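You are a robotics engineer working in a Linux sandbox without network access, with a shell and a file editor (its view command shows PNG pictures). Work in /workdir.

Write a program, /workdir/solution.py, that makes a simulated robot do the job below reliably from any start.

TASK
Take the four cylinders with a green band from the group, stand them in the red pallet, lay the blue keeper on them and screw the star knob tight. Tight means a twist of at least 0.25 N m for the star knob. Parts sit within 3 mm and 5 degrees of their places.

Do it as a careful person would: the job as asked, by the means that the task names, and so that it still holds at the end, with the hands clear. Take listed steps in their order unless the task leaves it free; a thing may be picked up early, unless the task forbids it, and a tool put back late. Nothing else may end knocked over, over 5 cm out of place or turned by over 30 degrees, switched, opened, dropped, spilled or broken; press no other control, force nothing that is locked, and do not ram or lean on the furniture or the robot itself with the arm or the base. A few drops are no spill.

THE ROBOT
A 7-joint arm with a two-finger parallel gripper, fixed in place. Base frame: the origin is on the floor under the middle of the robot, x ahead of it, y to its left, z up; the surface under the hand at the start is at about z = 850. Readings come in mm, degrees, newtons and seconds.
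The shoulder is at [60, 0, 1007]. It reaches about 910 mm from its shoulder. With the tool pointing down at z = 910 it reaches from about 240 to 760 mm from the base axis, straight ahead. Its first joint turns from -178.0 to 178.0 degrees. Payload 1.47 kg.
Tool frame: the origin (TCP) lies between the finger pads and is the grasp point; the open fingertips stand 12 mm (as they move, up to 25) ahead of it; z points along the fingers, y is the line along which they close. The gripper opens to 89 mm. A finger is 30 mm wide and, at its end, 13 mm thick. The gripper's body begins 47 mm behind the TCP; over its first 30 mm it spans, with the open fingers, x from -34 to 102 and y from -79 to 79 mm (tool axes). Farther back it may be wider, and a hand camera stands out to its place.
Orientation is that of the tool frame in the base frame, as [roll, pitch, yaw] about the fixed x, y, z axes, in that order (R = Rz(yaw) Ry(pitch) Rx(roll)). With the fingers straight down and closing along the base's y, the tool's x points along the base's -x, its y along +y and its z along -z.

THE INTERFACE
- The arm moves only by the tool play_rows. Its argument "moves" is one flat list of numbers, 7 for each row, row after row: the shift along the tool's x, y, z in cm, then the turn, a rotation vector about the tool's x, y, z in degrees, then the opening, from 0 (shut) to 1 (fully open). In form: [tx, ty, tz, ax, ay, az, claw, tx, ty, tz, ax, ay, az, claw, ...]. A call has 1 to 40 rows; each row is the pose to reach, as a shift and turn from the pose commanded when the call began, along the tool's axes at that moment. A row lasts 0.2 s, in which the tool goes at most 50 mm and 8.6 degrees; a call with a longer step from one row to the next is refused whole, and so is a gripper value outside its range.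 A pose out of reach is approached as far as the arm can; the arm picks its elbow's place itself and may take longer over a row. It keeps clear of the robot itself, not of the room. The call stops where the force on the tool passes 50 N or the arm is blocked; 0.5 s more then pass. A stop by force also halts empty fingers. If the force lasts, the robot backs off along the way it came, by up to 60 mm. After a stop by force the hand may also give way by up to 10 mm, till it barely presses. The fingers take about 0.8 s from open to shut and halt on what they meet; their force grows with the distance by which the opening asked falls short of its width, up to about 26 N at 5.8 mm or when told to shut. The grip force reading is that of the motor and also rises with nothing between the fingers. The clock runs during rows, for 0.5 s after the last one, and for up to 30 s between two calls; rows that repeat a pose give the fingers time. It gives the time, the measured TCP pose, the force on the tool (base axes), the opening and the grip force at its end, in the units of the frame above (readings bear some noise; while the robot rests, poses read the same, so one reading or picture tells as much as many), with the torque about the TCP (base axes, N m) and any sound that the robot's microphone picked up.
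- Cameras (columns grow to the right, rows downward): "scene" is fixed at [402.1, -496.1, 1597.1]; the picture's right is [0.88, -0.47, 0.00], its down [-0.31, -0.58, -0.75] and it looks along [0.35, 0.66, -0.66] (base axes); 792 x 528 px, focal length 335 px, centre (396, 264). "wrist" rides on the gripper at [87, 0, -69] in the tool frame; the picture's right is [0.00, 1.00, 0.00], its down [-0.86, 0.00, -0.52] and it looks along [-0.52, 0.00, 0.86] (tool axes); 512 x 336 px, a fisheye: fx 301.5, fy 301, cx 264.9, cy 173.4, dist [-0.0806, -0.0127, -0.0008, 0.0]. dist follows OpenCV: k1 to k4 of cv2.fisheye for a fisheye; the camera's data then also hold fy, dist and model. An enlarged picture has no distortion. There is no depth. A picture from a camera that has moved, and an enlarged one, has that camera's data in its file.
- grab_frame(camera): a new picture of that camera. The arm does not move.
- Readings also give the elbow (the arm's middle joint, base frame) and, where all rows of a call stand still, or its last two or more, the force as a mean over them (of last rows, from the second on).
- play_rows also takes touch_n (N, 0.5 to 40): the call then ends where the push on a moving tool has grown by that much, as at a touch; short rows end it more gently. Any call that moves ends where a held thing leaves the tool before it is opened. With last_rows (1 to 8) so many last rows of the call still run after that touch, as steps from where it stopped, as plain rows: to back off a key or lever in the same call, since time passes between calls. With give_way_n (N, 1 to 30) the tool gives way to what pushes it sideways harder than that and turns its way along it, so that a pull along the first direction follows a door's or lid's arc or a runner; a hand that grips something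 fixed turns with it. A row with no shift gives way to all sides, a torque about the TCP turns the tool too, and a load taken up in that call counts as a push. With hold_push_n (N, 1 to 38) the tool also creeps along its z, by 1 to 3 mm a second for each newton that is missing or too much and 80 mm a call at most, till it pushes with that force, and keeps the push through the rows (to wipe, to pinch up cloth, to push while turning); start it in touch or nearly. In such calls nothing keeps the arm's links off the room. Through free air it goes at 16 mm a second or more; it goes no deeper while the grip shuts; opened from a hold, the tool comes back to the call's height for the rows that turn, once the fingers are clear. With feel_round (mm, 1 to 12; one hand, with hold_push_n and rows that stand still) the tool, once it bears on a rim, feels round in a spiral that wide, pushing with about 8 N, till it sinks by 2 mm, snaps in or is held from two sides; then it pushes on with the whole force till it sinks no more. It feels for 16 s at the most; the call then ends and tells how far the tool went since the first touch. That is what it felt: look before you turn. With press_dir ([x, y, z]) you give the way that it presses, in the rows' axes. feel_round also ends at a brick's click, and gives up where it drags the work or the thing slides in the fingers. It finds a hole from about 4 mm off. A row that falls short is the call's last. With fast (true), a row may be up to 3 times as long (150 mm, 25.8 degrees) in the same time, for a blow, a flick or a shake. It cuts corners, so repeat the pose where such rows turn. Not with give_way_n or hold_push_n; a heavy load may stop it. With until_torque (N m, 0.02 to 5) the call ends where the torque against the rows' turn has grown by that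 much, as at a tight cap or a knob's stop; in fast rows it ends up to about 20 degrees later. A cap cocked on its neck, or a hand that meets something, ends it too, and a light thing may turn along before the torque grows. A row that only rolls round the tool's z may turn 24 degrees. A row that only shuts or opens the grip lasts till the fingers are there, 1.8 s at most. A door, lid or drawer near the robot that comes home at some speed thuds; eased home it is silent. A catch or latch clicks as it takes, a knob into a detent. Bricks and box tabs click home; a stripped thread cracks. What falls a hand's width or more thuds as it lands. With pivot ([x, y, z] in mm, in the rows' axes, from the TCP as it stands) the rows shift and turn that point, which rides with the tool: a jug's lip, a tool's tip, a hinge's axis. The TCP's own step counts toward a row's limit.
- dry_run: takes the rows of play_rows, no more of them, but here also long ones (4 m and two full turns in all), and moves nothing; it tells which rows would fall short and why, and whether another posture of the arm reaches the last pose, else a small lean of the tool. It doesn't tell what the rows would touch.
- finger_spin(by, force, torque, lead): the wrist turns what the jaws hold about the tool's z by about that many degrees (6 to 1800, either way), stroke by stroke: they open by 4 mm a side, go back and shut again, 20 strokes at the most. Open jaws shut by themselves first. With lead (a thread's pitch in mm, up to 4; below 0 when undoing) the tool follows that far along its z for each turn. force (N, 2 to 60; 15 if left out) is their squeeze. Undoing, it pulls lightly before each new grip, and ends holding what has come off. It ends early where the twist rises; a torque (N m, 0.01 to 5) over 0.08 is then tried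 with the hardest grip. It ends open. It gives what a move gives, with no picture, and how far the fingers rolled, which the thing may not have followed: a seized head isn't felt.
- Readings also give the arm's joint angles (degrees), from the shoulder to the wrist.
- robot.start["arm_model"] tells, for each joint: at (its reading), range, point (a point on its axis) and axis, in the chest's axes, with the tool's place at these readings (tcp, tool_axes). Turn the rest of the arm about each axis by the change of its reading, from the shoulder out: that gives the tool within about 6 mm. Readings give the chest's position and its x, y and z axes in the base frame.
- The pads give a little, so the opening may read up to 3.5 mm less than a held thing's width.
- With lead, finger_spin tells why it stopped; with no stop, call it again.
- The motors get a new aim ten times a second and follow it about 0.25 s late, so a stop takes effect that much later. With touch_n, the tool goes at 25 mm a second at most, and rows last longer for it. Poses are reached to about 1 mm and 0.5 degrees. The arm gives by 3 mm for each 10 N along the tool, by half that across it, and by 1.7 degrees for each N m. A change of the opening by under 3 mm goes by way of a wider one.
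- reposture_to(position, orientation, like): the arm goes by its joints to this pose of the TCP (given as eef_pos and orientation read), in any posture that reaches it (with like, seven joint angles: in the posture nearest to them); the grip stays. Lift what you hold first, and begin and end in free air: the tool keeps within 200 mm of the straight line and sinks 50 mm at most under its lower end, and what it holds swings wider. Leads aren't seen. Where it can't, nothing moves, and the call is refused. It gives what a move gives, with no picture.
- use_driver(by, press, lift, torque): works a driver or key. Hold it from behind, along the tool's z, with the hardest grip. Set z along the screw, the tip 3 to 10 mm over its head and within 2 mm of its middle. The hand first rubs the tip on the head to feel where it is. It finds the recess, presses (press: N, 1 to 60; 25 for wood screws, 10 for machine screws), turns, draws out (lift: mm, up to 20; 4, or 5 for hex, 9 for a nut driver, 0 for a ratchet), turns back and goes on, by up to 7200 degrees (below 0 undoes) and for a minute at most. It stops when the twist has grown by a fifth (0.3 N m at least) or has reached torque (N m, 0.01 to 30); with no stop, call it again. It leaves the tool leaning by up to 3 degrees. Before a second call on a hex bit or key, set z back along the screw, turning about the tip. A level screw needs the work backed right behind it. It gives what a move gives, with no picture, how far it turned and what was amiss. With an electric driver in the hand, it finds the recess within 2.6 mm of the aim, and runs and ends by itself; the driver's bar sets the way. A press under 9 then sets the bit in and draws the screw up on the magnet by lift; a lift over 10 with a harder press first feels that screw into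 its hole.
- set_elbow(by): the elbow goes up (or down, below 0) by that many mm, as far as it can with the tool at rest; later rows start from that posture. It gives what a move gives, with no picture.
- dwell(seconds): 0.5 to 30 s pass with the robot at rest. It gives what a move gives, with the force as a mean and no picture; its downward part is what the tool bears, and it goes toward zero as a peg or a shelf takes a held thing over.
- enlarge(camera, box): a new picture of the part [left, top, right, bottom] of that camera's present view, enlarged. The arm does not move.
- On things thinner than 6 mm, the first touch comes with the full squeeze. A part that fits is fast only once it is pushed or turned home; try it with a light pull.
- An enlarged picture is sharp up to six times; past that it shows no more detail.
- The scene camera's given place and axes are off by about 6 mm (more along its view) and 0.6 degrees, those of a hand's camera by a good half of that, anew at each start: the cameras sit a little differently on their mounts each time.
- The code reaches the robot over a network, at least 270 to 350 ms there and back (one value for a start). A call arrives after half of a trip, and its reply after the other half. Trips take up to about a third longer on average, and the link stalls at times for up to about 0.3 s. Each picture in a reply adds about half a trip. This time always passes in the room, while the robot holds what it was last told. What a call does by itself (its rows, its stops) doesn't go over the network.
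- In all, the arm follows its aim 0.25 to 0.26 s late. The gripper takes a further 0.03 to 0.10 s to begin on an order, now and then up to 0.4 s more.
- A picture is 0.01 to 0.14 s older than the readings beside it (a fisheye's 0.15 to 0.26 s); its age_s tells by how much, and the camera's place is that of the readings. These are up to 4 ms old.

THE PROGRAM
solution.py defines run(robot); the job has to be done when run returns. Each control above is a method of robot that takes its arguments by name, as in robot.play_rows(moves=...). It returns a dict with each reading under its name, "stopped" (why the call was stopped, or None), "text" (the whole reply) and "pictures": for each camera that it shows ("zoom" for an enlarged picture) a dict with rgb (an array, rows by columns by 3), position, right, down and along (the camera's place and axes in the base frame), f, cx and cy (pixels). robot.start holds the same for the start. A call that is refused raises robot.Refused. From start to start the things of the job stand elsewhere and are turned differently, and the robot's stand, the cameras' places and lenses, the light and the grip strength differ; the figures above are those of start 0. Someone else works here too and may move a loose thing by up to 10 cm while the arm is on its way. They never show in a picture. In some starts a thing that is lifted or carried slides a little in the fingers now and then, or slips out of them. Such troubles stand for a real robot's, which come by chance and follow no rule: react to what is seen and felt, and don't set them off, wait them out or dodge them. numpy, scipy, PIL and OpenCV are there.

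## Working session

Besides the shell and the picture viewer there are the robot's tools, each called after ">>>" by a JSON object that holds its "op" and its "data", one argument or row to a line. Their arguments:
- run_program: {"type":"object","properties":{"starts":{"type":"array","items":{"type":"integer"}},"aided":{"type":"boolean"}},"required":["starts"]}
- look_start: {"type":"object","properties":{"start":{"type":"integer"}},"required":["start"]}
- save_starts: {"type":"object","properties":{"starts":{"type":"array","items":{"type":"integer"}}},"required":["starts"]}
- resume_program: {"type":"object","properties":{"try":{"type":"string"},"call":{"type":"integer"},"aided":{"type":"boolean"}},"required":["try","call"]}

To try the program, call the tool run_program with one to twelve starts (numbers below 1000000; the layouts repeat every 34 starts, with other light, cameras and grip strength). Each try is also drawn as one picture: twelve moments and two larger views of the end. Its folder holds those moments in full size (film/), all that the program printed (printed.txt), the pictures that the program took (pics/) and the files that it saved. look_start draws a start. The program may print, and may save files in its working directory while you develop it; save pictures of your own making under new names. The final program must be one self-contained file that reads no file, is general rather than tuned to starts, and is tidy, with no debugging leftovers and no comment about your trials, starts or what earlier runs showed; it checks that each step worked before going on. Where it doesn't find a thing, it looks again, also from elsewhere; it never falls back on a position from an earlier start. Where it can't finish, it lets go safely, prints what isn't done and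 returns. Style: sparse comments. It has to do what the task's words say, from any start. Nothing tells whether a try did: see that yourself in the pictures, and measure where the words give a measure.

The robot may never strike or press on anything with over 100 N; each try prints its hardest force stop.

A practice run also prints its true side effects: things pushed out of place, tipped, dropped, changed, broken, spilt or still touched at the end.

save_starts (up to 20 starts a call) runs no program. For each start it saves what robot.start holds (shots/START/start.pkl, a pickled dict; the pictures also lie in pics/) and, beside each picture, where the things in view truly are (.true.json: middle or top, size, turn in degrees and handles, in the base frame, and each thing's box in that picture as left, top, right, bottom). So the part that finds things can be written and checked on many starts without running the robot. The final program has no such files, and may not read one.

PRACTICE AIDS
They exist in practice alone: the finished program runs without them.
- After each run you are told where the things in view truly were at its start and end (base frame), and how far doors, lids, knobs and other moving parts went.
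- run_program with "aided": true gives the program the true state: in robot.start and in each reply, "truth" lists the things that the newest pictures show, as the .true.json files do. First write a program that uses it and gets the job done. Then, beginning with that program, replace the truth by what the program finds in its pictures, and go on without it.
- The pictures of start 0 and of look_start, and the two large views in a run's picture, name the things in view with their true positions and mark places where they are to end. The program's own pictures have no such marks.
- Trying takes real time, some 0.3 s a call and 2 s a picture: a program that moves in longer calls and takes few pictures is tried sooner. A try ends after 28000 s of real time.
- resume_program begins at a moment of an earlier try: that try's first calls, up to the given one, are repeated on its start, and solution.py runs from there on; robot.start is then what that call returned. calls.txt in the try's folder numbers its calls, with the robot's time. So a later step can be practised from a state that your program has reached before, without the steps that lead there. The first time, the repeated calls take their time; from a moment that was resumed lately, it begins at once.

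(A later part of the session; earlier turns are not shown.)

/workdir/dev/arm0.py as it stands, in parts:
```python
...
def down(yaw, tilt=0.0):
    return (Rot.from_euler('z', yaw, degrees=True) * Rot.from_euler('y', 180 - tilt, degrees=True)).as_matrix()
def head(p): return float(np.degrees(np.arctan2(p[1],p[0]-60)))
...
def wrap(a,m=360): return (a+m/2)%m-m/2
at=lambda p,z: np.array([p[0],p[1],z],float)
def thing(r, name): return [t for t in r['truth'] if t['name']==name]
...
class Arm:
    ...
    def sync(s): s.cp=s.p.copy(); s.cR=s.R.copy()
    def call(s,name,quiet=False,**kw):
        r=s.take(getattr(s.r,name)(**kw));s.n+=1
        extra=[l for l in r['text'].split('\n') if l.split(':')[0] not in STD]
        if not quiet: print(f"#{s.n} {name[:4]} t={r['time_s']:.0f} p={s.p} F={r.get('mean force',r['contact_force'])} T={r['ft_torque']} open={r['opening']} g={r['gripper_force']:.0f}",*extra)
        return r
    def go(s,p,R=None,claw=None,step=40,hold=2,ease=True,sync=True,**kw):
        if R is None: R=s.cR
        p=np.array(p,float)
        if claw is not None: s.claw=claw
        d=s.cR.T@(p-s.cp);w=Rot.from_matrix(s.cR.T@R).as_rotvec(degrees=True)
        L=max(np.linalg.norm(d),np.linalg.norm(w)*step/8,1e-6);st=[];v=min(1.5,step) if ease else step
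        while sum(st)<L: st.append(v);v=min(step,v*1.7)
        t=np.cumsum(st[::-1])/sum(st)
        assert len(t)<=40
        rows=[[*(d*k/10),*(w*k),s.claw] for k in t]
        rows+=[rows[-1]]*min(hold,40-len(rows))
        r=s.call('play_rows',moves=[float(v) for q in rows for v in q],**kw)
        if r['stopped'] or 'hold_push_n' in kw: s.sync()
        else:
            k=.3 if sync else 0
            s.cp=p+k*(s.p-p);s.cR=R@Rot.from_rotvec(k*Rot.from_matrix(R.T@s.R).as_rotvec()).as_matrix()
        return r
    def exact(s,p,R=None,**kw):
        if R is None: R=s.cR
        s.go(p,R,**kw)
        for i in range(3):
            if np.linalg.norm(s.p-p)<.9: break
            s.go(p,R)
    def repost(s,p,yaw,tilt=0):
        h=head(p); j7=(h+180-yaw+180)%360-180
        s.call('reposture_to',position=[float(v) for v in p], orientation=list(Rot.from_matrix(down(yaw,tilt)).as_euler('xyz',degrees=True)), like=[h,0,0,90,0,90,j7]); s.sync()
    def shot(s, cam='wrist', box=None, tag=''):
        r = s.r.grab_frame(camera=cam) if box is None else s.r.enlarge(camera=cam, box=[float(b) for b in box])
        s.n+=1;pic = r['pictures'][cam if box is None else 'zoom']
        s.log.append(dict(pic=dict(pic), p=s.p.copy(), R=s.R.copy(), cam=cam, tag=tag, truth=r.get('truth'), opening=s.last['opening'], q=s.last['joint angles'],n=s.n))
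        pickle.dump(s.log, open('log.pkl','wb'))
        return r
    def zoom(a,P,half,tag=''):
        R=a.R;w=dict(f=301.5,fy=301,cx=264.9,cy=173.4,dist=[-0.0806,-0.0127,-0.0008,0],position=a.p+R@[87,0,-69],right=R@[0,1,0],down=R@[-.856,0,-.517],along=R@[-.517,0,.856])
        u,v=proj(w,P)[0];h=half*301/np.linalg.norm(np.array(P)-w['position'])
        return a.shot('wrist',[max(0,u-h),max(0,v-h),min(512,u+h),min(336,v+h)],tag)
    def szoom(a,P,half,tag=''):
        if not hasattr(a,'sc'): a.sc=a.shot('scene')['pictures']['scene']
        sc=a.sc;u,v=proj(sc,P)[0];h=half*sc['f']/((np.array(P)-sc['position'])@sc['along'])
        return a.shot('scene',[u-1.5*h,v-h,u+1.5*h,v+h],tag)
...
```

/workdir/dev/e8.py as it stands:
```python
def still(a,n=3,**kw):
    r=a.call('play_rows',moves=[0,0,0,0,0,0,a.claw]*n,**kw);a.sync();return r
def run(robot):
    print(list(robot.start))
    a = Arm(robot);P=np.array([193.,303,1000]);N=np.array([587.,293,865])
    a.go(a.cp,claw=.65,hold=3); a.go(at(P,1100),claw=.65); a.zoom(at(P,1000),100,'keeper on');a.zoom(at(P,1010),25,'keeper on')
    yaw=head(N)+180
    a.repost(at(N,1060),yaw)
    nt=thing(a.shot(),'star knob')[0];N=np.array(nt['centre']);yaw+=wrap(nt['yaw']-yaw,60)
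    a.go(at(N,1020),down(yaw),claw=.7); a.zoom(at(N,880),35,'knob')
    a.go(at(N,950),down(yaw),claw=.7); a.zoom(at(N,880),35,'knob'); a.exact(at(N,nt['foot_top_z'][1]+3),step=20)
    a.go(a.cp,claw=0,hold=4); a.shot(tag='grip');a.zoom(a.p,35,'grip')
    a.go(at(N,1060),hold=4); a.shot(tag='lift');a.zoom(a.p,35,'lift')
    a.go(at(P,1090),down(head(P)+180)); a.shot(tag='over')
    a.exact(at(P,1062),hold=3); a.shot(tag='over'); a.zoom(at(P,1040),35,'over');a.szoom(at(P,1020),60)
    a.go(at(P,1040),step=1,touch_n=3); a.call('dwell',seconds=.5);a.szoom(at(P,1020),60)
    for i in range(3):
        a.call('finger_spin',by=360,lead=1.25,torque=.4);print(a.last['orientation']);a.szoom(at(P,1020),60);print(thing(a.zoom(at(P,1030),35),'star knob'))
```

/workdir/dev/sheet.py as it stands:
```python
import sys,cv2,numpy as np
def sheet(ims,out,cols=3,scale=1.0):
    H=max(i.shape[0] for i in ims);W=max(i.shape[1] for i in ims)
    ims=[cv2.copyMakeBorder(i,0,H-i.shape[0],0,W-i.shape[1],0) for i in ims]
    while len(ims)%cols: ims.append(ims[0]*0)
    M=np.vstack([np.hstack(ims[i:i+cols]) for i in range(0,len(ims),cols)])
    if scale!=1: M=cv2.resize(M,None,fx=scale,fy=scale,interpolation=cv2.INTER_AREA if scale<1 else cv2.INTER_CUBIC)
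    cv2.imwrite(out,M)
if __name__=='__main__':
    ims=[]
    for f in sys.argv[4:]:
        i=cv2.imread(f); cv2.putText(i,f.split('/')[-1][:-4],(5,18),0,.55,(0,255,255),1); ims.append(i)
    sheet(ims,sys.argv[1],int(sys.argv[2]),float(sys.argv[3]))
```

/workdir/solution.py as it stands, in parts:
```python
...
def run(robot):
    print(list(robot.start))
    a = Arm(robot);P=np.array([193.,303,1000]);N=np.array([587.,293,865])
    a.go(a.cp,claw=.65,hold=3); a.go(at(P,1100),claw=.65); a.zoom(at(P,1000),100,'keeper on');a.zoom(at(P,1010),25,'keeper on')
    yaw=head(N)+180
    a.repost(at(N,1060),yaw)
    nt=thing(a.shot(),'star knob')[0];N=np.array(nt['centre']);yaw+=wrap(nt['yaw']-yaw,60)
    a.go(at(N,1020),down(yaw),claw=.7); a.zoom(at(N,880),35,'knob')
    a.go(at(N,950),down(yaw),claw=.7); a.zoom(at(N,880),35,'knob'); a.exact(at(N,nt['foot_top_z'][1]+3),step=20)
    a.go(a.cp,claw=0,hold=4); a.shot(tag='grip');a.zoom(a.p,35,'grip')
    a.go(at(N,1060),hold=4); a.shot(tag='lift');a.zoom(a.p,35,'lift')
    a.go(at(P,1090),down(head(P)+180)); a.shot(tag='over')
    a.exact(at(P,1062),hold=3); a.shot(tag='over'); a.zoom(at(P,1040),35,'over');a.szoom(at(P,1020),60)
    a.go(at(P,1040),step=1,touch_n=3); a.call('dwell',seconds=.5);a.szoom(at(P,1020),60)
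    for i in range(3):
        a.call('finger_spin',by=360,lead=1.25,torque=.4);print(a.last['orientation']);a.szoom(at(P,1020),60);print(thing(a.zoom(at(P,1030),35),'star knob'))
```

View /workdir/pics/a.png

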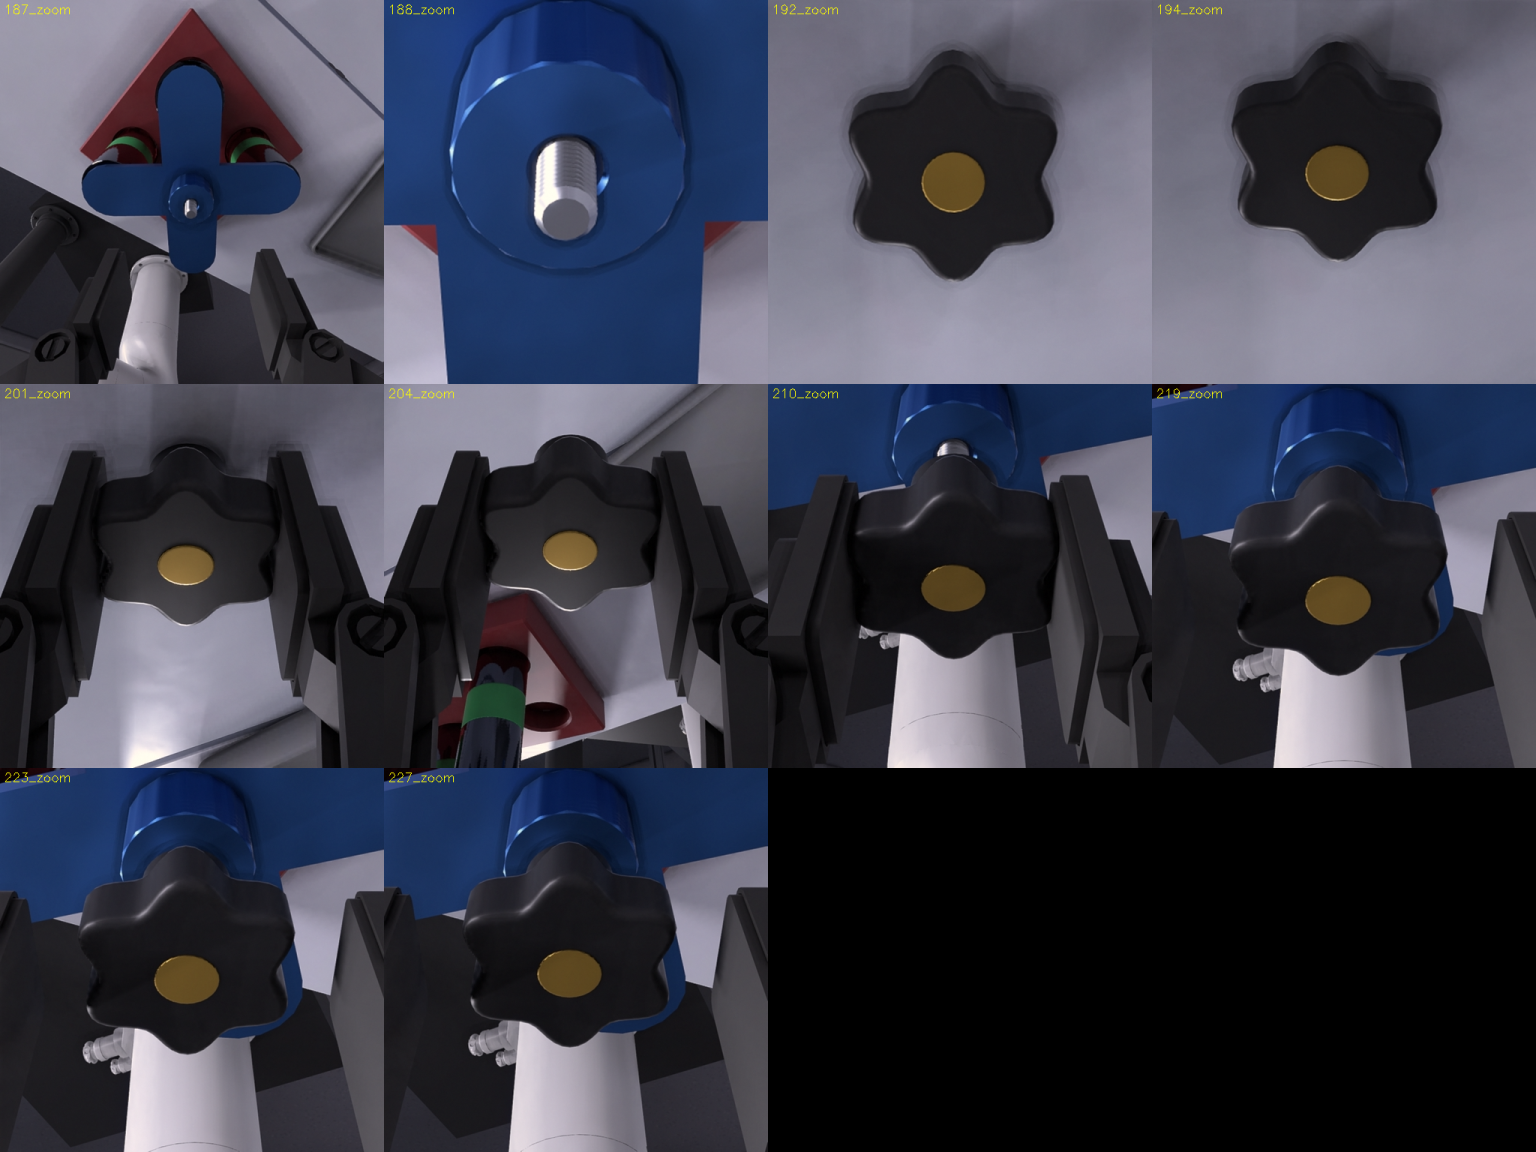

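```bash
cd /workdir && python - <<'EOF'
s=open('dev/e8.py').read()
i=s.index("    a.go(at(P,1040),step=1,touch_n=3)")
s=s[:i]+"""    kn=lambda:print([(t['centre'],t['yaw'],t['tilt']) for t in thing(a.zoom(at(P,1030),35),'star knob')])
    kn()
    a.go(at(P,1040),step=1,touch_n=3); a.call('dwell',seconds=.5);kn()
    still(a,hold_push_n=6);kn()
    still(a,hold_push_n=8,feel_round=3);kn()
    for i in range(3):
        r=a.call('finger_spin',by=1440,lead=1.25,torque=.4);print(a.last['orientation'],r['stopped']);kn()
        if r['stopped'] or 'twist' in r['text']: print({k:v for k,v in r.items() if k not in('truth','text')});break
    a.sync();a.go(a.cp,claw=.8,hold=3);a.go(at(P,1120));a.szoom(at(P,1000),100)
"""
open('dev/e8.py','w').write(s)
EOF
cat dev/arm0.py dev/e8.py > solution.py
```

```text
(no output)
```

>>> {"op": "resume_program", "data": {
  "try": "012_start1",
  "call": 151,
  "aided": true
}}

```text
start 1: the program ran to its end; ended at 402 s after 39 calls; force stops 0; side effects: cylinder tipped; cylinder was pushed out of place; picture: runs/014_start1/film.png
truly, at the start (base frame, mm): transfer pallet middle [193.0, 303.0, 936.0], turned 124.0 degrees; banded cylinder middle [199.0, 616.0, 909.0], turned 163.0 degrees; banded cylinder middle [308.0, 452.0, 909.0], turned 119.0 degrees; banded cylinder middle [549.0, 353.0, 909.0], turned -140.0 degrees; banded cylinder middle [387.0, 568.0, 909.0], turned 128.0 degrees; keeper cross middle [468.0, 29.0, 873.0], turned 78.0 degrees; star knob middle [587.0, 293.0, 865.0], turned -169.0 degrees; black cylinder middle [490.0, 443.0, 909.0], turned 66.0 degrees; black cylinder middle [488.0, 517.0, 909.0], turned 29.0 degrees
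truly, at the end (base frame, mm): transfer pallet middle [193.0, 303.0, 936.0], turned 124.0 degrees; banded cylinder middle [204.0, 365.0, 921.0], turned 163.0 degrees; banded cylinder middle [130.0, 314.0, 921.0], turned -133.0 degrees; banded cylinder middle [255.0, 289.0, 921.0], turned 173.0 degrees; banded cylinder middle [449.0, 644.0, 909.0], turned 113.0 degrees; keeper cross middle [193.0, 302.0, 988.0], turned 125.0 degrees; star knob middle [562.0, 392.0, 866.0], turned 75.0 degrees; black cylinder middle [490.0, 443.0, 909.0], turned 66.0 degrees; black cylinder middle [488.0, 517.0, 909.0], turned 29.0 degrees; black cylinder middle [419.0, 575.0, 873.0], turned -84.0 degrees; keeper tray middle [489.0, 121.0, 857.0], turned -34.0 degrees; black cylinder middle [564.0, 443.0, 909.0], turned 103.0 degrees
 0.08, -0.16] T=[0.01, 0.0, -0.01] open=62.3 g=0
#12 play t=348 p=[586.34 292.56 883.79] F=[-0.05, 0.09, -0.01] T=[-0.01, 0.02, 0.0] open=39.2 g=28
#15 play t=352 p=[ 587.56  291.93 1059.93] F=[0.0, -0.26, 0.05] T=[0.01, 0.0, 0.04] open=0.0 g=20 heard: thud stopped in row 14: the held thing left the tool; the commanded pose is now the measured one
#18 play t=358 p=[ 193.59  303.38 1088.75] F=[0.28, 0.07, 0.24] T=[0.01, 0.0, -0.01] open=0.0 g=20
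#20 play t=361 p=[ 191.55  303.05 1060.52] F=[0.02, -0.06, 0.09] T=[0.03, 0.02, 0.03] open=0.0 g=21
#21 play t=363 p=[ 192.93  302.6  1060.44] F=[0.15, 0.17, 0.13] T=[0.02, 0.0, 0.03] open=0.0 g=20
#22 play t=364 p=[ 193.13  303.36 1061.51] F=[0.15, 0.11, 0.33] T=[0.04, 0.0, 0.03] open=0.0 g=21
[([562.0, 392.0, 866.0], 75.0, 60)]
#28 play t=372 p=[ 193.11  303.08 1045.91] F=[-0.4, 0.7, -0.6] T=[-0.03, -0.01, 0.01] open=0.0 g=20 stopped in row 19: the force on the tool changed by as much as was asked; the commanded pose now lies on the row's line, as far along as the tool got
#29 dwel t=373 p=[ 193.26  303.37 1046.58] F=[0.07, 0.08, 0.06] T=[0.03, -0.04, -0.04] open=0.0 g=21
[([562.0, 392.0, 866.0], 75.0, 60)]
#31 play t=375 p=[ 193.34  303.33 1046.04] F=[-1.07, -1.72, 5.58] T=[-0.04, 0.07, 0.02] open=0.0 g=22
[([562.0, 392.0, 866.0], 75.0, 60)]
#33 play t=393 p=[ 196.56  302.11 1046.37] F=[-1.05, 1.38, 7.99] T=[0.05, 0.09, -0.03] open=0.0 g=21 the tool went since the first touch: [3.3, -1.3, 0.0]
[([562.0, 392.0, 866.0], 75.0, 60)]
#35 fing t=396 p=[ 195.7   301.02 1046.56] F=[0.2, 0.54, 1.74] T=[-0.01, -0.02, -0.01] open=0.0 g=21 fingers rolled: 0.0 strokes: 0 stopped: the jaws are shut, and hold nothing
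[179.9, -0.2, 66.4] the jaws are shut, and hold nothing
[([562.0, 392.0, 866.0], 75.0, 60)]
{'stopped': 'the jaws are shut, and hold nothing', 'time_s': 395.6, 'eef_pos': [196.2, 300.6, 1047.3], 'orientation': [179.9, -0.2, 66.4], 'contact_force': [-0.1, 0.6, 0.1], 'mean force': [0.2, 0.54, 1.74], 'ft_torque': [-0.01, -0.02, -0.01], 'opening': 0.0, 'gripper_force': 20.8, 'joint angles': [47.6, -30.5, 14.2, 131.2, 7.2, 78.4, -7.9], 'elbow': [-21.6, -68.8, 1286.7], 'chest position': [0.3, 1.1, 1006.5], 'chest axes': [[1.0, 0.0, 0.0], [0.0, 1.0, 0.0], [0.0, 0.0, 1.0]], 'fingers rolled': 0.0, 'strokes': 0, 'pictures': {}}
#37 play t=398 p=[ 196.06  301.02 1046.79] F=[0.03, 0.05, 0.2] T=[-0.04, -0.02, 0.0] open=70.9 g=0
#38 play t=401 p=[ 193.8   303.27 1119.86] F=[-0.33, 0.55, -0.14] T=[-0.01, 0.04, 0.0] open=70.9 g=0
```

```bash
cd /workdir && cat > dev/e8.py <<'EOF'
def still(a,n=3,**kw):
    r=a.call('play_rows',moves=[0,0,0,0,0,0,a.claw]*n,**kw);a.sync();return r
def roll(a,by,lead=0,step=8,**kw):
    n=int(np.ceil(abs(by)/step));r=a.call('play_rows',moves=[v for k in range(1,n+1) for v in (0,0,lead*by/3600*k/n,0,0,by*k/n,a.claw)],**kw);a.sync();print('   yaw',r['orientation'],r['joint angles'][6]);return r
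def run(robot):
    a = Arm(robot);P=np.array([193.,303,1000]);N=np.array([587.,293,865])
    a.go(a.cp,claw=.65,hold=3); a.go(at(P,1100),claw=.65)
    yaw=head(N)+180
    a.repost(at(N,1060),yaw)
    nt=thing(a.shot(),'star knob')[0];N=np.array(nt['centre']);yaw+=wrap(nt['yaw']-yaw,60)
    a.go(at(N,950),down(yaw),claw=.7); a.exact(at(N,nt['foot_top_z'][1]+5),step=20)
    a.go(a.cp,claw=0,hold=4)
    a.go(at(N,1060),hold=4)
    a.go(at(P,1090),down(head(P)+180+130))
    if a.last['opening']<30: print('LOST');return
    a.exact(at(P,1068),hold=3)
    kn=lambda:print([(t['centre'],t['yaw'],t['tilt']) for t in thing(a.zoom(at(P,1030),35),'star knob')])
    kn()
    for off in ([0,0,0],[1.5,0,0],[-1.5,0,0],[0,1.5,0],[0,-1.5,0],[0,0,0]):
        a.exact(at(P,1066)+off)
        a.go(at(P,1040)+off,step=1,touch_n=3,ease=False);kn()
        still(a,hold_push_n=5);kn()
    roll(a,250,hold_push_n=5);kn()
    a.go(a.cp+[0,0,5],step=1,touch_n=4,ease=False);kn()
    for i in range(3):
        r=a.call('finger_spin',by=1440,lead=1.25,torque=.4);print(a.last['orientation'],r['stopped']);kn()
        if r['stopped'] or 'twist' in r['text']: print({k:v for k,v in r.items() if k not in('truth','text')});break
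    a.sync();a.go(a.cp,claw=.8,hold=3);a.go(at(P,1120));a.szoom(at(P,1000),100)
EOF
cat dev/arm0.py dev/e8.py > solution.py
```

```text
(no output)
```

>>> {"op": "resume_program", "data": {
  "try": "012_start1",
  "call": 151,
  "aided": true
}}

```text
start 1: the program ran to its end; ended at 354 s after 12 calls; force stops 0; side effects: cylinder tipped; cylinder was pushed out of place; picture: runs/015_start1/film.png
truly, at the start (base frame, mm): transfer pallet middle [193.0, 303.0, 936.0], turned 124.0 degrees; banded cylinder middle [199.0, 616.0, 909.0], turned 163.0 degrees; banded cylinder middle [308.0, 452.0, 909.0], turned 119.0 degrees; banded cylinder middle [549.0, 353.0, 909.0], turned -140.0 degrees; banded cylinder middle [387.0, 568.0, 909.0], turned 128.0 degrees; keeper cross middle [468.0, 29.0, 873.0], turned 78.0 degrees; star knob middle [587.0, 293.0, 865.0], turned -169.0 degrees; black cylinder middle [490.0, 443.0, 909.0], turned 66.0 degrees; black cylinder middle [488.0, 517.0, 909.0], turned 29.0 degrees
truly, at the end (base frame, mm): transfer pallet middle [193.0, 303.0, 936.0], turned 124.0 degrees; banded cylinder middle [204.0, 365.0, 921.0], turned 163.0 degrees; banded cylinder middle [130.0, 314.0, 921.0], turned -133.0 degrees; banded cylinder middle [255.0, 289.0, 921.0], turned 173.0 degrees; banded cylinder middle [449.0, 644.0, 909.0], turned 113.0 degrees; keeper cross middle [193.0, 302.0, 988.0], turned 125.0 degrees; star knob middle [579.0, 274.0, 865.0], turned -19.0 degrees; black cylinder middle [490.0, 443.0, 909.0], turned 66.0 degrees; black cylinder middle [564.0, 443.0, 909.0], turned 103.0 degrees; black cylinder middle [488.0, 517.0, 909.0], turned 29.0 degrees; keeper tray middle [489.0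, 121.0, 857.0], turned -34.0 degrees; black cylinder middle [560.0, 517.0, 909.0], turned 140.0 degrees; black cylinder middle [419.0, 575.0, 873.0], turned -84.0 degrees; black cylinder middle [490.0, 668.0, 909.0], turned -43.0 degrees
#1 play t=328 p=[ 193.4   302.6  1021.55] F=[-0.03, 0.16, -0.32] T=[0.01, -0.05, -0.02] open=57.5 g=0
#2 play t=331 p=[ 193.69  303.84 1099.95] F=[-0.04, -0.07, -0.06] T=[0.01, 0.01, -0.02] open=57.5 g=0
#3 repo t=333 p=[ 588.15  292.25 1059.53] F=[1.1, 0.2, -0.9] T=[-0.01, 0.03, -0.01] open=57.5 g=0
#5 play t=336 p=[587.5  293.43 950.54] F=[-0.14, -0.33, 0.1] T=[-0.01, 0.01, 0.02] open=62.2 g=0
#6 play t=339 p=[586.67 293.29 884.21] F=[0.04, -0.02, 0.03] T=[0.01, 0.02, -0.01] open=62.2 g=0
#7 play t=341 p=[586.48 293.14 884.25] F=[0.15, 0.0, -0.14] T=[0.01, -0.03, 0.02] open=62.2 g=0
#8 play t=342 p=[586.48 293.14 884.25] F=[-0.19, 0.08, 0.13] T=[0.02, 0.0, 0.0] open=62.2 g=0
#9 play t=344 p=[586.63 293.1  885.73] F=[-0.14, 0.08, -0.03] T=[-0.01, 0.01, 0.03] open=62.2 g=0
#10 play t=346 p=[586.76 293.05 885.69] F=[-0.01, -0.06, 0.13] T=[0.0, 0.0, 0.01] open=39.3 g=27
#11 play t=349 p=[ 586.22  292.72 1060.78] F=[0.02, 0.06, -0.29] T=[-0.01, 0.0, -0.03] open=39.3 g=28
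#12 play t=353 p=[ 469.62  297.81 1068.48] F=[-0.3, 0.2, 1.0] T=[-0.08, 0.01, -0.01] open=0.1 g=22 heard: thud stopped in row 8: the held thing left the tool; the commanded pose is now the measured one
LOST
```

```bash
cd /workdir && cut -c1-200 $(ls -d runs/* | tail -1)/printed.txt | sed 's/play //; s/stopped in row/STOP/; s/the force on the tool changed.*//' | sed -n 8,110p
```

```text
#9 t=344 p=[586.63 293.1  885.73] F=[-0.14, 0.08, -0.03] T=[-0.01, 0.01, 0.03] open=62.2 g=0
#10 t=346 p=[586.76 293.05 885.69] F=[-0.01, -0.06, 0.13] T=[0.0, 0.0, 0.01] open=39.3 g=27
#11 t=349 p=[ 586.22  292.72 1060.78] F=[0.02, 0.06, -0.29] T=[-0.01, 0.0, -0.03] open=39.3 g=28
#12 t=353 p=[ 469.62  297.81 1068.48] F=[-0.3, 0.2, 1.0] T=[-0.08, 0.01, -0.01] open=0.1 g=22 heard: thud STOP 8: the held thing left the tool; the commanded pose is now the measured on
LOST
```

```bash
cd /workdir && python - <<'EOF'
s=open('dev/e8.py').read()
i=s.index("    yaw=head(N)+180\n");j=s.index("    a.exact(at(P,1068)")
s=s[:i]+"""    while 1:
        yaw=head(N)+180
        a.repost(at(N,1060),yaw)
        nt=thing(a.shot(),'star knob')[0];N=np.array(nt['centre']);yaw+=wrap(nt['yaw']-yaw,60);print(nt)
        if nt['tilt']>10:
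            for y in (0,90,-90):
                a.repost(at(N,1040),head(N)+180+y);a.zoom(N,40,'tumbled')
            return
        a.go(at(N,950),down(yaw),claw=.7); a.exact(at(N,nt['foot_top_z'][1]+5),step=20)
        a.go(a.cp,claw=0,hold=4)
        a.go(at(N,1060),hold=4)
        a.go(at(P,1090),down(head(P)+180+130))
        if a.last['opening']>30: break
        a.go(a.cp,claw=1)
"""+s[j:]
open('dev/e8.py','w').write(s)
EOF
cat dev/arm0.py dev/e8.py > solution.py
```

```text
(no output)
```

>>> {"op": "resume_program", "data": {
  "try": "012_start1",
  "call": 151,
  "aided": true
}}

```text
start 1: the program ran to its end; ended at 375 s after 21 calls; force stops 0; side effects: cylinder tipped; cylinder was pushed out of place; picture: runs/016_start1/film.png
truly, at the start (base frame, mm): transfer pallet middle [193.0, 303.0, 936.0], turned 124.0 degrees; banded cylinder middle [199.0, 616.0, 909.0], turned 163.0 degrees; banded cylinder middle [308.0, 452.0, 909.0], turned 119.0 degrees; banded cylinder middle [549.0, 353.0, 909.0], turned -140.0 degrees; banded cylinder middle [387.0, 568.0, 909.0], turned 128.0 degrees; keeper cross middle [468.0, 29.0, 873.0], turned 78.0 degrees; star knob middle [587.0, 293.0, 865.0], turned -169.0 degrees; black cylinder middle [490.0, 443.0, 909.0], turned 66.0 degrees; black cylinder middle [488.0, 517.0, 909.0], turned 29.0 degrees
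truly, at the end (base frame, mm): transfer pallet middle [193.0, 303.0, 936.0], turned 124.0 degrees; banded cylinder middle [204.0, 365.0, 921.0], turned 163.0 degrees; banded cylinder middle [130.0, 314.0, 921.0], turned -133.0 degrees; banded cylinder middle [255.0, 289.0, 921.0], turned 173.0 degrees; banded cylinder middle [449.0, 644.0, 909.0], turned 113.0 degrees; keeper cross middle [193.0, 302.0, 988.0], turned 125.0 degrees; star knob middle [575.0, 304.0, 866.0], turned -130.0 degrees; black cylinder middle [564.0, 443.0, 909.0], turned 103.0 degrees; black cylinder middle [490.0, 443.0, 909.0], turned 66.0 degrees; black cylinder middle [560.0, 517.0, 909.0], turned 140.0 degrees; black cylinder middle [488.0, 517.0, 909.0], turned 29.0 degrees; keeper tray middle [489.0, 121.0, 857.0], turned -34.0 degrees; black cylinder middle [419.0, 575.0, 873.0], turned -84.0 degrees; leaflet middle [855.0, 539.0, 983.0], turned -38.0 degrees; black cylinder middle [490.0, 668.0, 909.0], turned -43.0 degrees
#1 play t=328 p=[ 193.4   302.6  1021.55] F=[-0.03, 0.16, -0.32] T=[0.01, -0.05, -0.02] open=57.5 g=0
#2 play t=331 p=[ 193.69  303.84 1099.95] F=[-0.04, -0.07, -0.06] T=[0.01, 0.01, -0.02] open=57.5 g=0
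#3 repo t=334 p=[ 586.94  293.08 1060.47] F=[1.0, 0.2, -0.7] T=[-0.01, 0.02, -0.01] open=57.5 g=0
{'name': 'star knob', 'centre': [587.0, 293.0, 865.0], 'size': [44.0, 39.0, 30.0], 'yaw': -169.0, 'tilt': 0, 'foot_top_z': [850.0, 880.0]}
#5 play t=338 p=[587.96 293.   948.87] F=[-0.09, -0.23, 0.08] T=[-0.01, 0.01, 0.02] open=62.2 g=0
#6 play t=340 p=[586.42 293.49 883.93] F=[0.02, -0.02, 0.03] T=[0.01, 0.02, -0.01] open=62.2 g=0
#7 play t=342 p=[587.11 292.72 883.59] F=[0.04, 0.1, 0.37] T=[0.01, -0.01, 0.01] open=62.2 g=0
#8 play t=344 p=[587.22 293.87 884.65] F=[-0.1, 0.13, 0.48] T=[0.01, -0.02, 0.01] open=62.2 g=0
#9 play t=345 p=[586.87 293.78 885.28] F=[0.2, -0.03, -0.06] T=[0.02, 0.0, 0.0] open=62.2 g=0
#10 play t=347 p=[586.87 293.78 885.28] F=[0.01, 0.04, 0.14] T=[0.01, 0.0, -0.01] open=39.2 g=28
#11 play t=350 p=[ 586.27  292.06 1044.43] F=[-0.2, 0.1, 1.3] T=[-0.01, 0.0, -0.02] open=0.3 g=22 stopped in row 8: the held thing left the tool; the commanded pose is now the measured one
#12 play t=358 p=[ 192.02  301.8  1090.31] F=[0.23, 0.08, -0.01] T=[-0.01, -0.04, 0.01] open=0.3 g=23
#13 play t=360 p=[ 192.06  301.66 1090.3 ] F=[0.08, 0.03, 0.12] T=[-0.02, -0.02, -0.02] open=88.8 g=0
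#14 repo t=364 p=[ 587.21  293.14 1061.47] F=[0.2, 0.2, 0.5] T=[0.01, 0.04, -0.01] open=88.8 g=0
{'name': 'star knob', 'centre': [575.0, 304.0, 866.0], 'size': [44.0, 39.0, 30.0], 'yaw': -130.0, 'tilt': 60, 'foot_top_z': [833.0, 898.0]}
#16 repo t=366 p=[ 575.23  303.86 1040.94] F=[0.3, 0.3, 0.9] T=[0.04, -0.01, 0.03] open=88.8 g=0
#18 repo t=369 p=[ 574.68  304.51 1039.86] F=[-0.8, -0.2, 0.2] T=[-0.02, 0.0, 0.0] open=88.8 g=0
#20 repo t=375 p=[ 574.82  304.1  1039.88] F=[0.1, 1.0, -0.6] T=[0.03, -0.01, 0.03] open=88.8 g=0
```

```bash
cd /workdir && cut -c1-200 $(ls -d runs/* | tail -1)/printed.txt | sed 's/play //; s/stopped in row/STOP/; s/the force on the tool changed.*//' | sed -n 8,110p
```

```text
#8 t=344 p=[587.22 293.87 884.65] F=[-0.1, 0.13, 0.48] T=[0.01, -0.02, 0.01] open=62.2 g=0
#9 t=345 p=[586.87 293.78 885.28] F=[0.2, -0.03, -0.06] T=[0.02, 0.0, 0.0] open=62.2 g=0
#10 t=347 p=[586.87 293.78 885.28] F=[0.01, 0.04, 0.14] T=[0.01, 0.0, -0.01] open=39.2 g=28
#11 t=350 p=[ 586.27  292.06 1044.43] F=[-0.2, 0.1, 1.3] T=[-0.01, 0.0, -0.02] open=0.3 g=22 STOP 8: the held thing left the tool; the commanded pose is now the measured one
#12 t=358 p=[ 192.02  301.8  1090.31] F=[0.23, 0.08, -0.01] T=[-0.01, -0.04, 0.01] open=0.3 g=23
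#13 t=360 p=[ 192.06  301.66 1090.3 ] F=[0.08, 0.03, 0.12] T=[-0.02, -0.02, -0.02] open=88.8 g=0
#14 repo t=364 p=[ 587.21  293.14 1061.47] F=[0.2, 0.2, 0.5] T=[0.01, 0.04, -0.01] open=88.8 g=0
{'name': 'star knob', 'centre': [575.0, 304.0, 866.0], 'size': [44.0, 39.0, 30.0], 'yaw': -130.0, 'tilt': 60, 'foot_top_z': [833.0, 898.0]}
#16 repo t=366 p=[ 575.23  303.86 1040.94] F=[0.3, 0.3, 0.9] T=[0.04, -0.01, 0.03] open=88.8 g=0
#18 repo t=369 p=[ 574.68  304.51 1039.86] F=[-0.8, -0.2, 0.2] T=[-0.02, 0.0, 0.0] open=88.8 g=0
#20 repo t=375 p=[ 574.82  304.1  1039.88] F=[0.1, 1.0, -0.6] T=[0.03, -0.01, 0.03] open=88.8 g=0
```

```bash
cd /workdir && python dev/sheet.py pics/a.png 3 1 $(ls runs/016_start1/pics/*zoom.png | tail -3) $(ls runs/006_start0/pics/*zoom.png | head -6); python - <<'EOF'
import pickle
L=pickle.load(open('/workdir/runs/006_start0/log.pkl','rb'))
for i,e in enumerate(L): print(i,e['tag'],e['cam'],e['p'].round(),e['pic']['rgb'].shape,round(e['pic']['f']))
EOF
```

```text
0 keeper wrist [404. 110. 999.] (512, 512, 3) 406
1 hub wrist [404. 110. 999.] (512, 512, 3) 1649
2 keeper wrist [361. 147. 982.] (512, 512, 3) 379
3 hub wrist [361. 147. 982.] (512, 512, 3) 1496
4 keeper wrist [430.  23. 919.] (512, 512, 3) 414
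5 hub wrist [430.  23. 919.] (512, 512, 3) 1451
6 keeper wrist [488.  76. 929.] (512, 512, 3) 425
7 hub wrist [488.  76. 929.] (512, 512, 3) 1538
8 knob wrist [551. 103. 949.] (512, 512, 3) 1180
9 knob wrist [511. 142. 950.] (512, 512, 3) 1156
10 knob wrist [568.  18. 900.] (512, 512, 3) 1182
11 cyl wrist [ 186.  574. 1021.] (512, 512, 3) 472
12  wrist [ 186.  574. 1021.] (336, 512, 3) 302
13 cyl wrist [ 170.  522. 1020.] (512, 512, 3) 452
14  wrist [ 170.  522. 1020.] (336, 512, 3) 302
15 cyl wrist [  87.  595. 1019.] (512, 512, 3) 645
16  wrist [  87.  595. 1019.] (336, 512, 3) 302
17 cyl wrist [ 67. 598. 981.] (512, 512, 3) 632
18  wrist [ 67. 598. 981.] (336, 512, 3) 302
19 stud wrist [ 268.  335. 1028.] (512, 512, 3) 1140
```

View /workdir/pics/a.png

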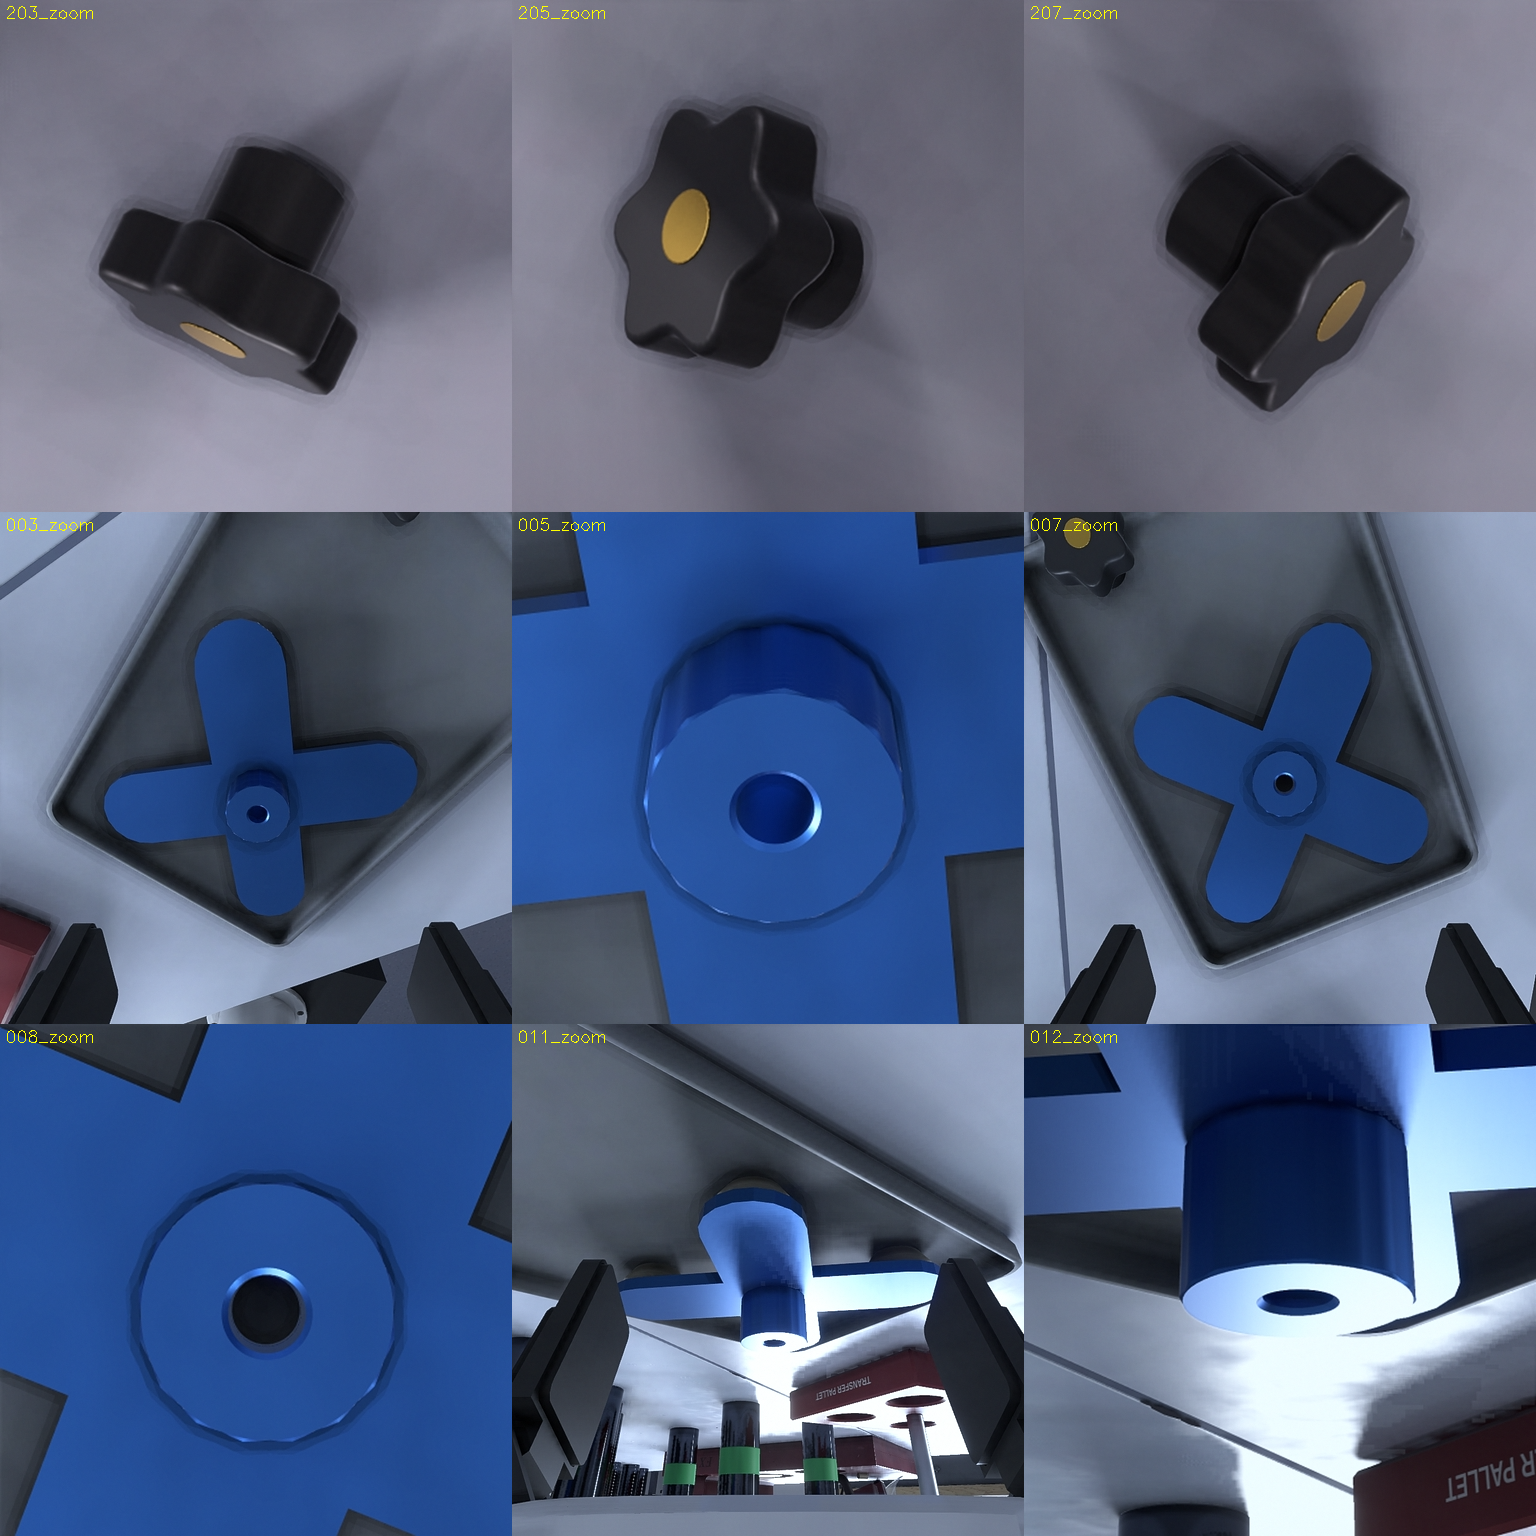

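```bash
mkdir -p /workdir/src && cd /workdir && cat > dev/vis0.py <<'EOF'
import pickle, sys
from collections import namedtuple
import cv2, numpy as np
from scipy.spatial.transform import Rotation as Rot
from sheet import sheet
np.set_printoptions(precision=2, suppress=True, linewidth=170)
X,Y,Z=np.eye(3)
def turn(v): return Rot.from_rotvec(v,degrees=True).as_matrix()
def unit(v): return v/np.maximum(np.linalg.norm(v,axis=-1,keepdims=True),1e-9)
class View:
    def __init__(s,pic,p,R,mount):
        s.pic,s.p,s.R,s.mount=pic,p,R,mount
        s.rgb=np.float32(pic['rgb']);s.f=pic['f']
    @property
    def eye(s): return s.p+s.R@s.mount[:3]
    def project(s,P,shift=0):
        c=s.pic;axes=np.array([c['right'],c['down'],c['along']])@turn(s.R@s.mount[3:]).T
        x,y,z=np.moveaxis((P-s.eye-shift)@axes.T,-1,0)
        if c.get('dist') is None: k=1/np.maximum(z,1e-3)
        else:
            r=np.hypot(x,y)+1e-9;t=np.arctan2(r,z);k=t*np.polyval([*c['dist'][::-1],1],t*t)/r
        return c['cx']+c['f']*x*k-.5,c['cy']+c.get('fy',c['f'])*y*k-.5
    def sample(s,P,shift=0):
        u,v=s.project(P,shift)
        return cv2.remap(s.rgb,np.float32(u),np.float32(v),cv2.INTER_LINEAR,borderValue=(np.nan,)*3)
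def tint(rgb,colour):
    r,g,b=np.moveaxis(rgb,-1,0);t=r+g+b+25
    if colour=='dark': return -np.log(t)/.45
    v={'red':lambda:(r-g)/t/.14,'green':lambda:(g-np.maximum(r,b))/t/.1,'blue':lambda:((b-r)/t-.13)/.16,'brass':lambda:(np.minimum(r,g)-b)/t/.12}[colour]()
    return np.clip(v,0,1.5)
def circle(r,n=36,c=(0,0)):
    a=np.linspace(0,2*np.pi,n+1);return np.c_[c[0]+r*np.cos(a),c[1]+r*np.sin(a)]
def sides(poly):
    P=np.c_[(poly[1:]+poly[:-1])/2,np.zeros(len(poly)-1)];T=unit(np.c_[np.diff(poly,axis=0),P[:,2]]);return P,T,np.cross(T,Z)
def prism(poly,z0,z1,eye):
    P,T,N=sides(poly);facing=((eye-P)*N).sum(1)>0;top=facing!=(eye[2]>(z0+z1)/2)
    P[:,2]=np.where(top,z1,z0);return P,T,N+np.outer(2*top-1,Z)
def flanks(r,z0,z1,eye,n=4):
    a=np.arctan2(eye[1],eye[0])+np.repeat([-1,1],n)*np.arccos(min(1,r/max(np.hypot(*eye[:2]),1e-6)))
    N=np.c_[np.cos(a),np.sin(a),0*a];return r*N+np.outer(np.tile(np.linspace(z0,z1,n+2)[1:-1],2),Z),np.tile(Z,(2*n,1)),N
def pick(c,k): return tuple(a[k] for a in c)
def measure(view,P,T,O,colour,reach,shift=0):
    ray=P-view.eye-shift;m=unit(np.cross(T,ray));m*=np.sign((m*O).sum(1))[:,None]
    step=max(np.linalg.norm(ray,axis=1).mean()/view.f*.7,reach/12,.15);n=int(reach/step)+7;s=np.arange(-n,n+1)*step
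    rgb=view.sample(P[:,None]+s[:,None]*m[:,None],shift);seen=np.isfinite(rgb).all((1,2));rgb=np.nan_to_num(rgb)
    v=tint(rgb,colour);v=(v[:,1:]+v[:,:-1])/2;drop=v[:,:-5]-v[:,5:]
    k=(np.minimum(drop,1.3)*(1-.3*abs(s[3:-3])/s[-1]))[:,2:-2].argmax(1)+2;row=np.arange(len(P))
    g=np.linalg.norm(np.diff(rgb,axis=1),axis=2)**2;near=k[:,None]+np.arange(-2,8);w=g[row[:,None],near]+1e-6
    return m,(w*(s[near]+step/2)).sum(1)/w.sum(1),seen&(drop[row,k]>.6),seen
def fit(shape,R,t,views,spread,reaches=(10,6,4,2.5,1.5,1.5),axes=np.eye(3),mount_spread=(1e-3,)*6):
    n=len(views);x=np.zeros(12+3*n);sg=np.r_[spread,mount_spread,[.4 if n>1 else 1e-3]*3*n];mount=views[0].mount
    for reach in reaches:
        J,e,seen=[],[],0;dbg=[]
        for i,v in enumerate(views):
            shift=x[12+3*i:15+3*i]
            for colour,(P,T,O) in shape(R.T@(v.eye-t)):
                if not len(P): continue
                P=P@R.T+t;m,s,ok,vis=measure(v,P,T@R.T,O@R.T,colour,reach,shift);seen+=vis.sum()
                dbg.append((i,P,P+m*s[:,None],ok,shift))
                j=np.zeros((len(P),len(x)));j[:,:3]=m@axes;j[:,3:6]=np.radians(np.cross(P-t,m))@axes
                j[:,6:9]=-m@v.R;j[:,9:12]=np.radians(np.cross(m,P-v.eye))@v.R;j[:,12+3*i:15+3*i]=-m
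                J.append(j[ok]);e.append(s[ok])
        J,e=np.vstack(J),np.concatenate(e);d=np.zeros(len(x))
        for k in (1,.5,.25,.15,.15):
            w=1/(1+((e-J@d)/(k*reach))**2)**2/(.3*reach)**2
            H=J.T@(J*w[:,None])+np.diag(sg**-2.);d=np.linalg.solve(H,J.T@(w*e)-x/sg**2)
        x+=d;t=t+axes@d[:3];R=turn(axes@d[3:6])@R;mount+=d[6:12]
    r=e-J@d;fit.dbg=dbg;fit.cov=np.linalg.inv(H);fit.res=r;fit.x=x
    return R,t,(abs(r)<.7).sum()/max(seen,1)
def draw(views):
    ims=[np.uint8(v.rgb[...,::-1]).copy() for v in views]
    for i,P,Q,ok,sh in fit.dbg:
        for u,v,o in zip(*views[i].project(P,sh),ok): cv2.circle(ims[i],(int(u*16),int(v*16)),24,(0,255,255) if o else (0,0,255),-1,cv2.LINE_AA,4) if abs(u)+abs(v)<1e4 else 0
    return ims
def pallet(eye,h=25.9,w=90,r=24.55,sp=45):
    k=np.linspace(-w,w,15)[:-1];sq=np.r_[np.c_[k,0*k-w],np.c_[0*k+w,k],np.c_[-k,0*k+w],np.c_[0*k-w,-k],[[-w,-w]]]
    c=prism(sq,0,h,eye);out=[('red',pick(c,c[0][:,2]>0))]
    for cx in(-sp,sp):
        for cy in(-sp,sp):
            P,T,N=sides(circle(r,24,(cx,cy)));P[:,2]=h;v=eye-P
            out.append(('dark',pick((P,T,N),(v*N).sum(1)>.2*v[:,2])))
    return out
def band(eye,r=23.7,h=12):
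    P,T,N=sides(circle(r,40));k=(unit(eye-P)*N).sum(1)>.05
    return [('green',pick((P+s*h*Z,T,0*N+s*Z),k)) for s in(-1,1)]+[('green',flanks(r,-h,h,eye))]
def cross(L=63.64,w=21):
    a=np.radians(np.linspace(-90,90,13));k=np.linspace(w,L,7)
    arm=np.r_[np.c_[k[:-1],-w+0*k[1:]],np.c_[L+w*np.cos(a),w*np.sin(a)],np.c_[k[-2:0:-1],w+0*k[2:]]]
    p=np.vstack([arm@turn(Z*(45+90*i))[:2,:2].T for i in range(4)]);return np.r_[p,p[:1]]
def keeper(eye,L=63.64,w=21,z0=12,z1=20): return [('blue',prism(cross(L,w),z0,z1,eye))]
def star(r0,a,b):
    t=np.linspace(0,2*np.pi,73);r=r0+a*np.cos(6*t)+b*np.cos(12*t);return np.c_[r*np.cos(t),r*np.sin(t)]
def knob(eye,r0=19.3,a=2.6,b=0,z0=17,z1=29,rb=10,rd=6.5,zd=30):
    out=[('dark',prism(star(r0,a,b),z0,z1,eye))]
    for c in(prism(circle(rb,24),0,z0,eye),flanks(rb,0,z0,eye)):
        P=c[0];Q=P+(eye-P)*((z0-P[:,2])/(eye[2]-P[:,2]))[:,None]
        out.append(('dark',pick(c,(P[:,2]<z0-1)&(np.hypot(Q[:,0],Q[:,1])>r0+a))))
    if eye[2]>zd+.25*np.hypot(*eye[:2]): out.append(('brass',prism(circle(rd,24),zd,zd-1e-3,eye)))
    return out
EOF
cat > dev/m1.py <<'EOF'
from vis0 import *
from scipy.optimize import minimize
mount=np.array([87,0,-69,0,0,0.])
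L=[e for e in pickle.load(open('runs/005_start0/log.pkl','rb')) if isinstance(e,dict) and e.get('cam')=='wrist']
V=[View(e['pic'],e['p'],e['R'],mount) for e in L]
R,t,q=fit(pallet,turn(Z*77),np.array([186,324,850.]),V,[9,9,.01,.01,.01,9],mount_spread=[4,4,4,.4,.4,.4])
print(mount,t,q,np.median(abs(fit.res)),np.sqrt(np.diag(fit.cov))[:12],fit.x[12:].std())
sheet(draw(V)[::2][:12],'pics/a.png',4,.75)
L=pickle.load(open('runs/006_start0/log.pkl','rb'))
V=[View(e['pic'],e['p'],e['R'],mount) for e in L]
def shapefit(shape,R,t,views,spread,p0):
    R,t,q=fit(shape,R,t,views,spread)
    def cost(p):
        fit(lambda e:shape(e,**dict(zip(p0,p))),R,t,views,spread,reaches=(2.5,1.5,1.5));return np.mean(np.minimum(abs(fit.res),.7))
    x=np.array(list(p0.values()),float)
    r=minimize(cost,x,method='Nelder-Mead',options=dict(initial_simplex=np.r_[[x],x+np.eye(len(x))*.7],maxfev=250,xatol=.03))
    R,t,q=fit(lambda e:shape(e,**dict(zip(p0,r.x))),R,t,views,spread)
    print(dict(zip(p0,r.x.round(2))),r.fun,t,Rot.from_matrix(R).as_euler('xyz',degrees=True),q);return draw(views)
ims=shapefit(keeper,turn(Z*-20),np.array([403,110,854.]),[V[0],V[2],V[6]],[9,9,.01,.01,.01,9],dict(L=63.6,w=21,z0=12,z1=20))
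ims+=shapefit(knob,turn(Z*-30),np.array([549,103,854.]),V[8:11],[9,9,.01,.01,.01,9],dict(r0=19.3,a=2.6,b=0,z0=17,z1=29,rb=10,rd=6.5,zd=30))
ims+=shapefit(band,np.eye(3),np.array([184,575,909.]),[V[11],V[15],V[17]],[9,9,3,.01,.01,.01],dict(r=23.7,h=12))
sheet(ims,'pics/b.png',3)
EOF
time python dev/m1.py
```

```text
[ 91.07   0.53 -72.56   0.18   0.47   0.59] [186.12 324.51 850.  ] 0.8450168918918919 0.19978616344376027 [0.09 0.09 0.01 0.01 0.01 0.21 0.24 0.56 0.17 0.05 0.04 0.2 ] 0.4174434764011593
{'L': np.float64(63.28), 'w': np.float64(20.97), 'z0': np.float64(12.91), 'z1': np.float64(18.73)} 0.16936015164926702 [403.82 109.09 854.  ] [ -0.    -0.   -20.11] 0.8645833333333334
{'r0': np.float64(18.91), 'a': np.float64(2.44), 'b': np.float64(0.07), 'z0': np.float64(17.71), 'z1': np.float64(29.05), 'rb': np.float64(10.2), 'rd': np.float64(5.94), 'zd': np.float64(30.53)} 0.2259078900425268 [549.48 101.14 854.  ] [ -0.    -0.   -30.13] 0.7483660130718954
{'r': np.float64(23.51), 'h': np.float64(12.63)} 0.13631177941082978 [185.26 574.62 907.33] [-0. -0.  0.] 0.8629032258064516
real	0m29.296s
user	0m28.670s
sys	0m0.726s
```

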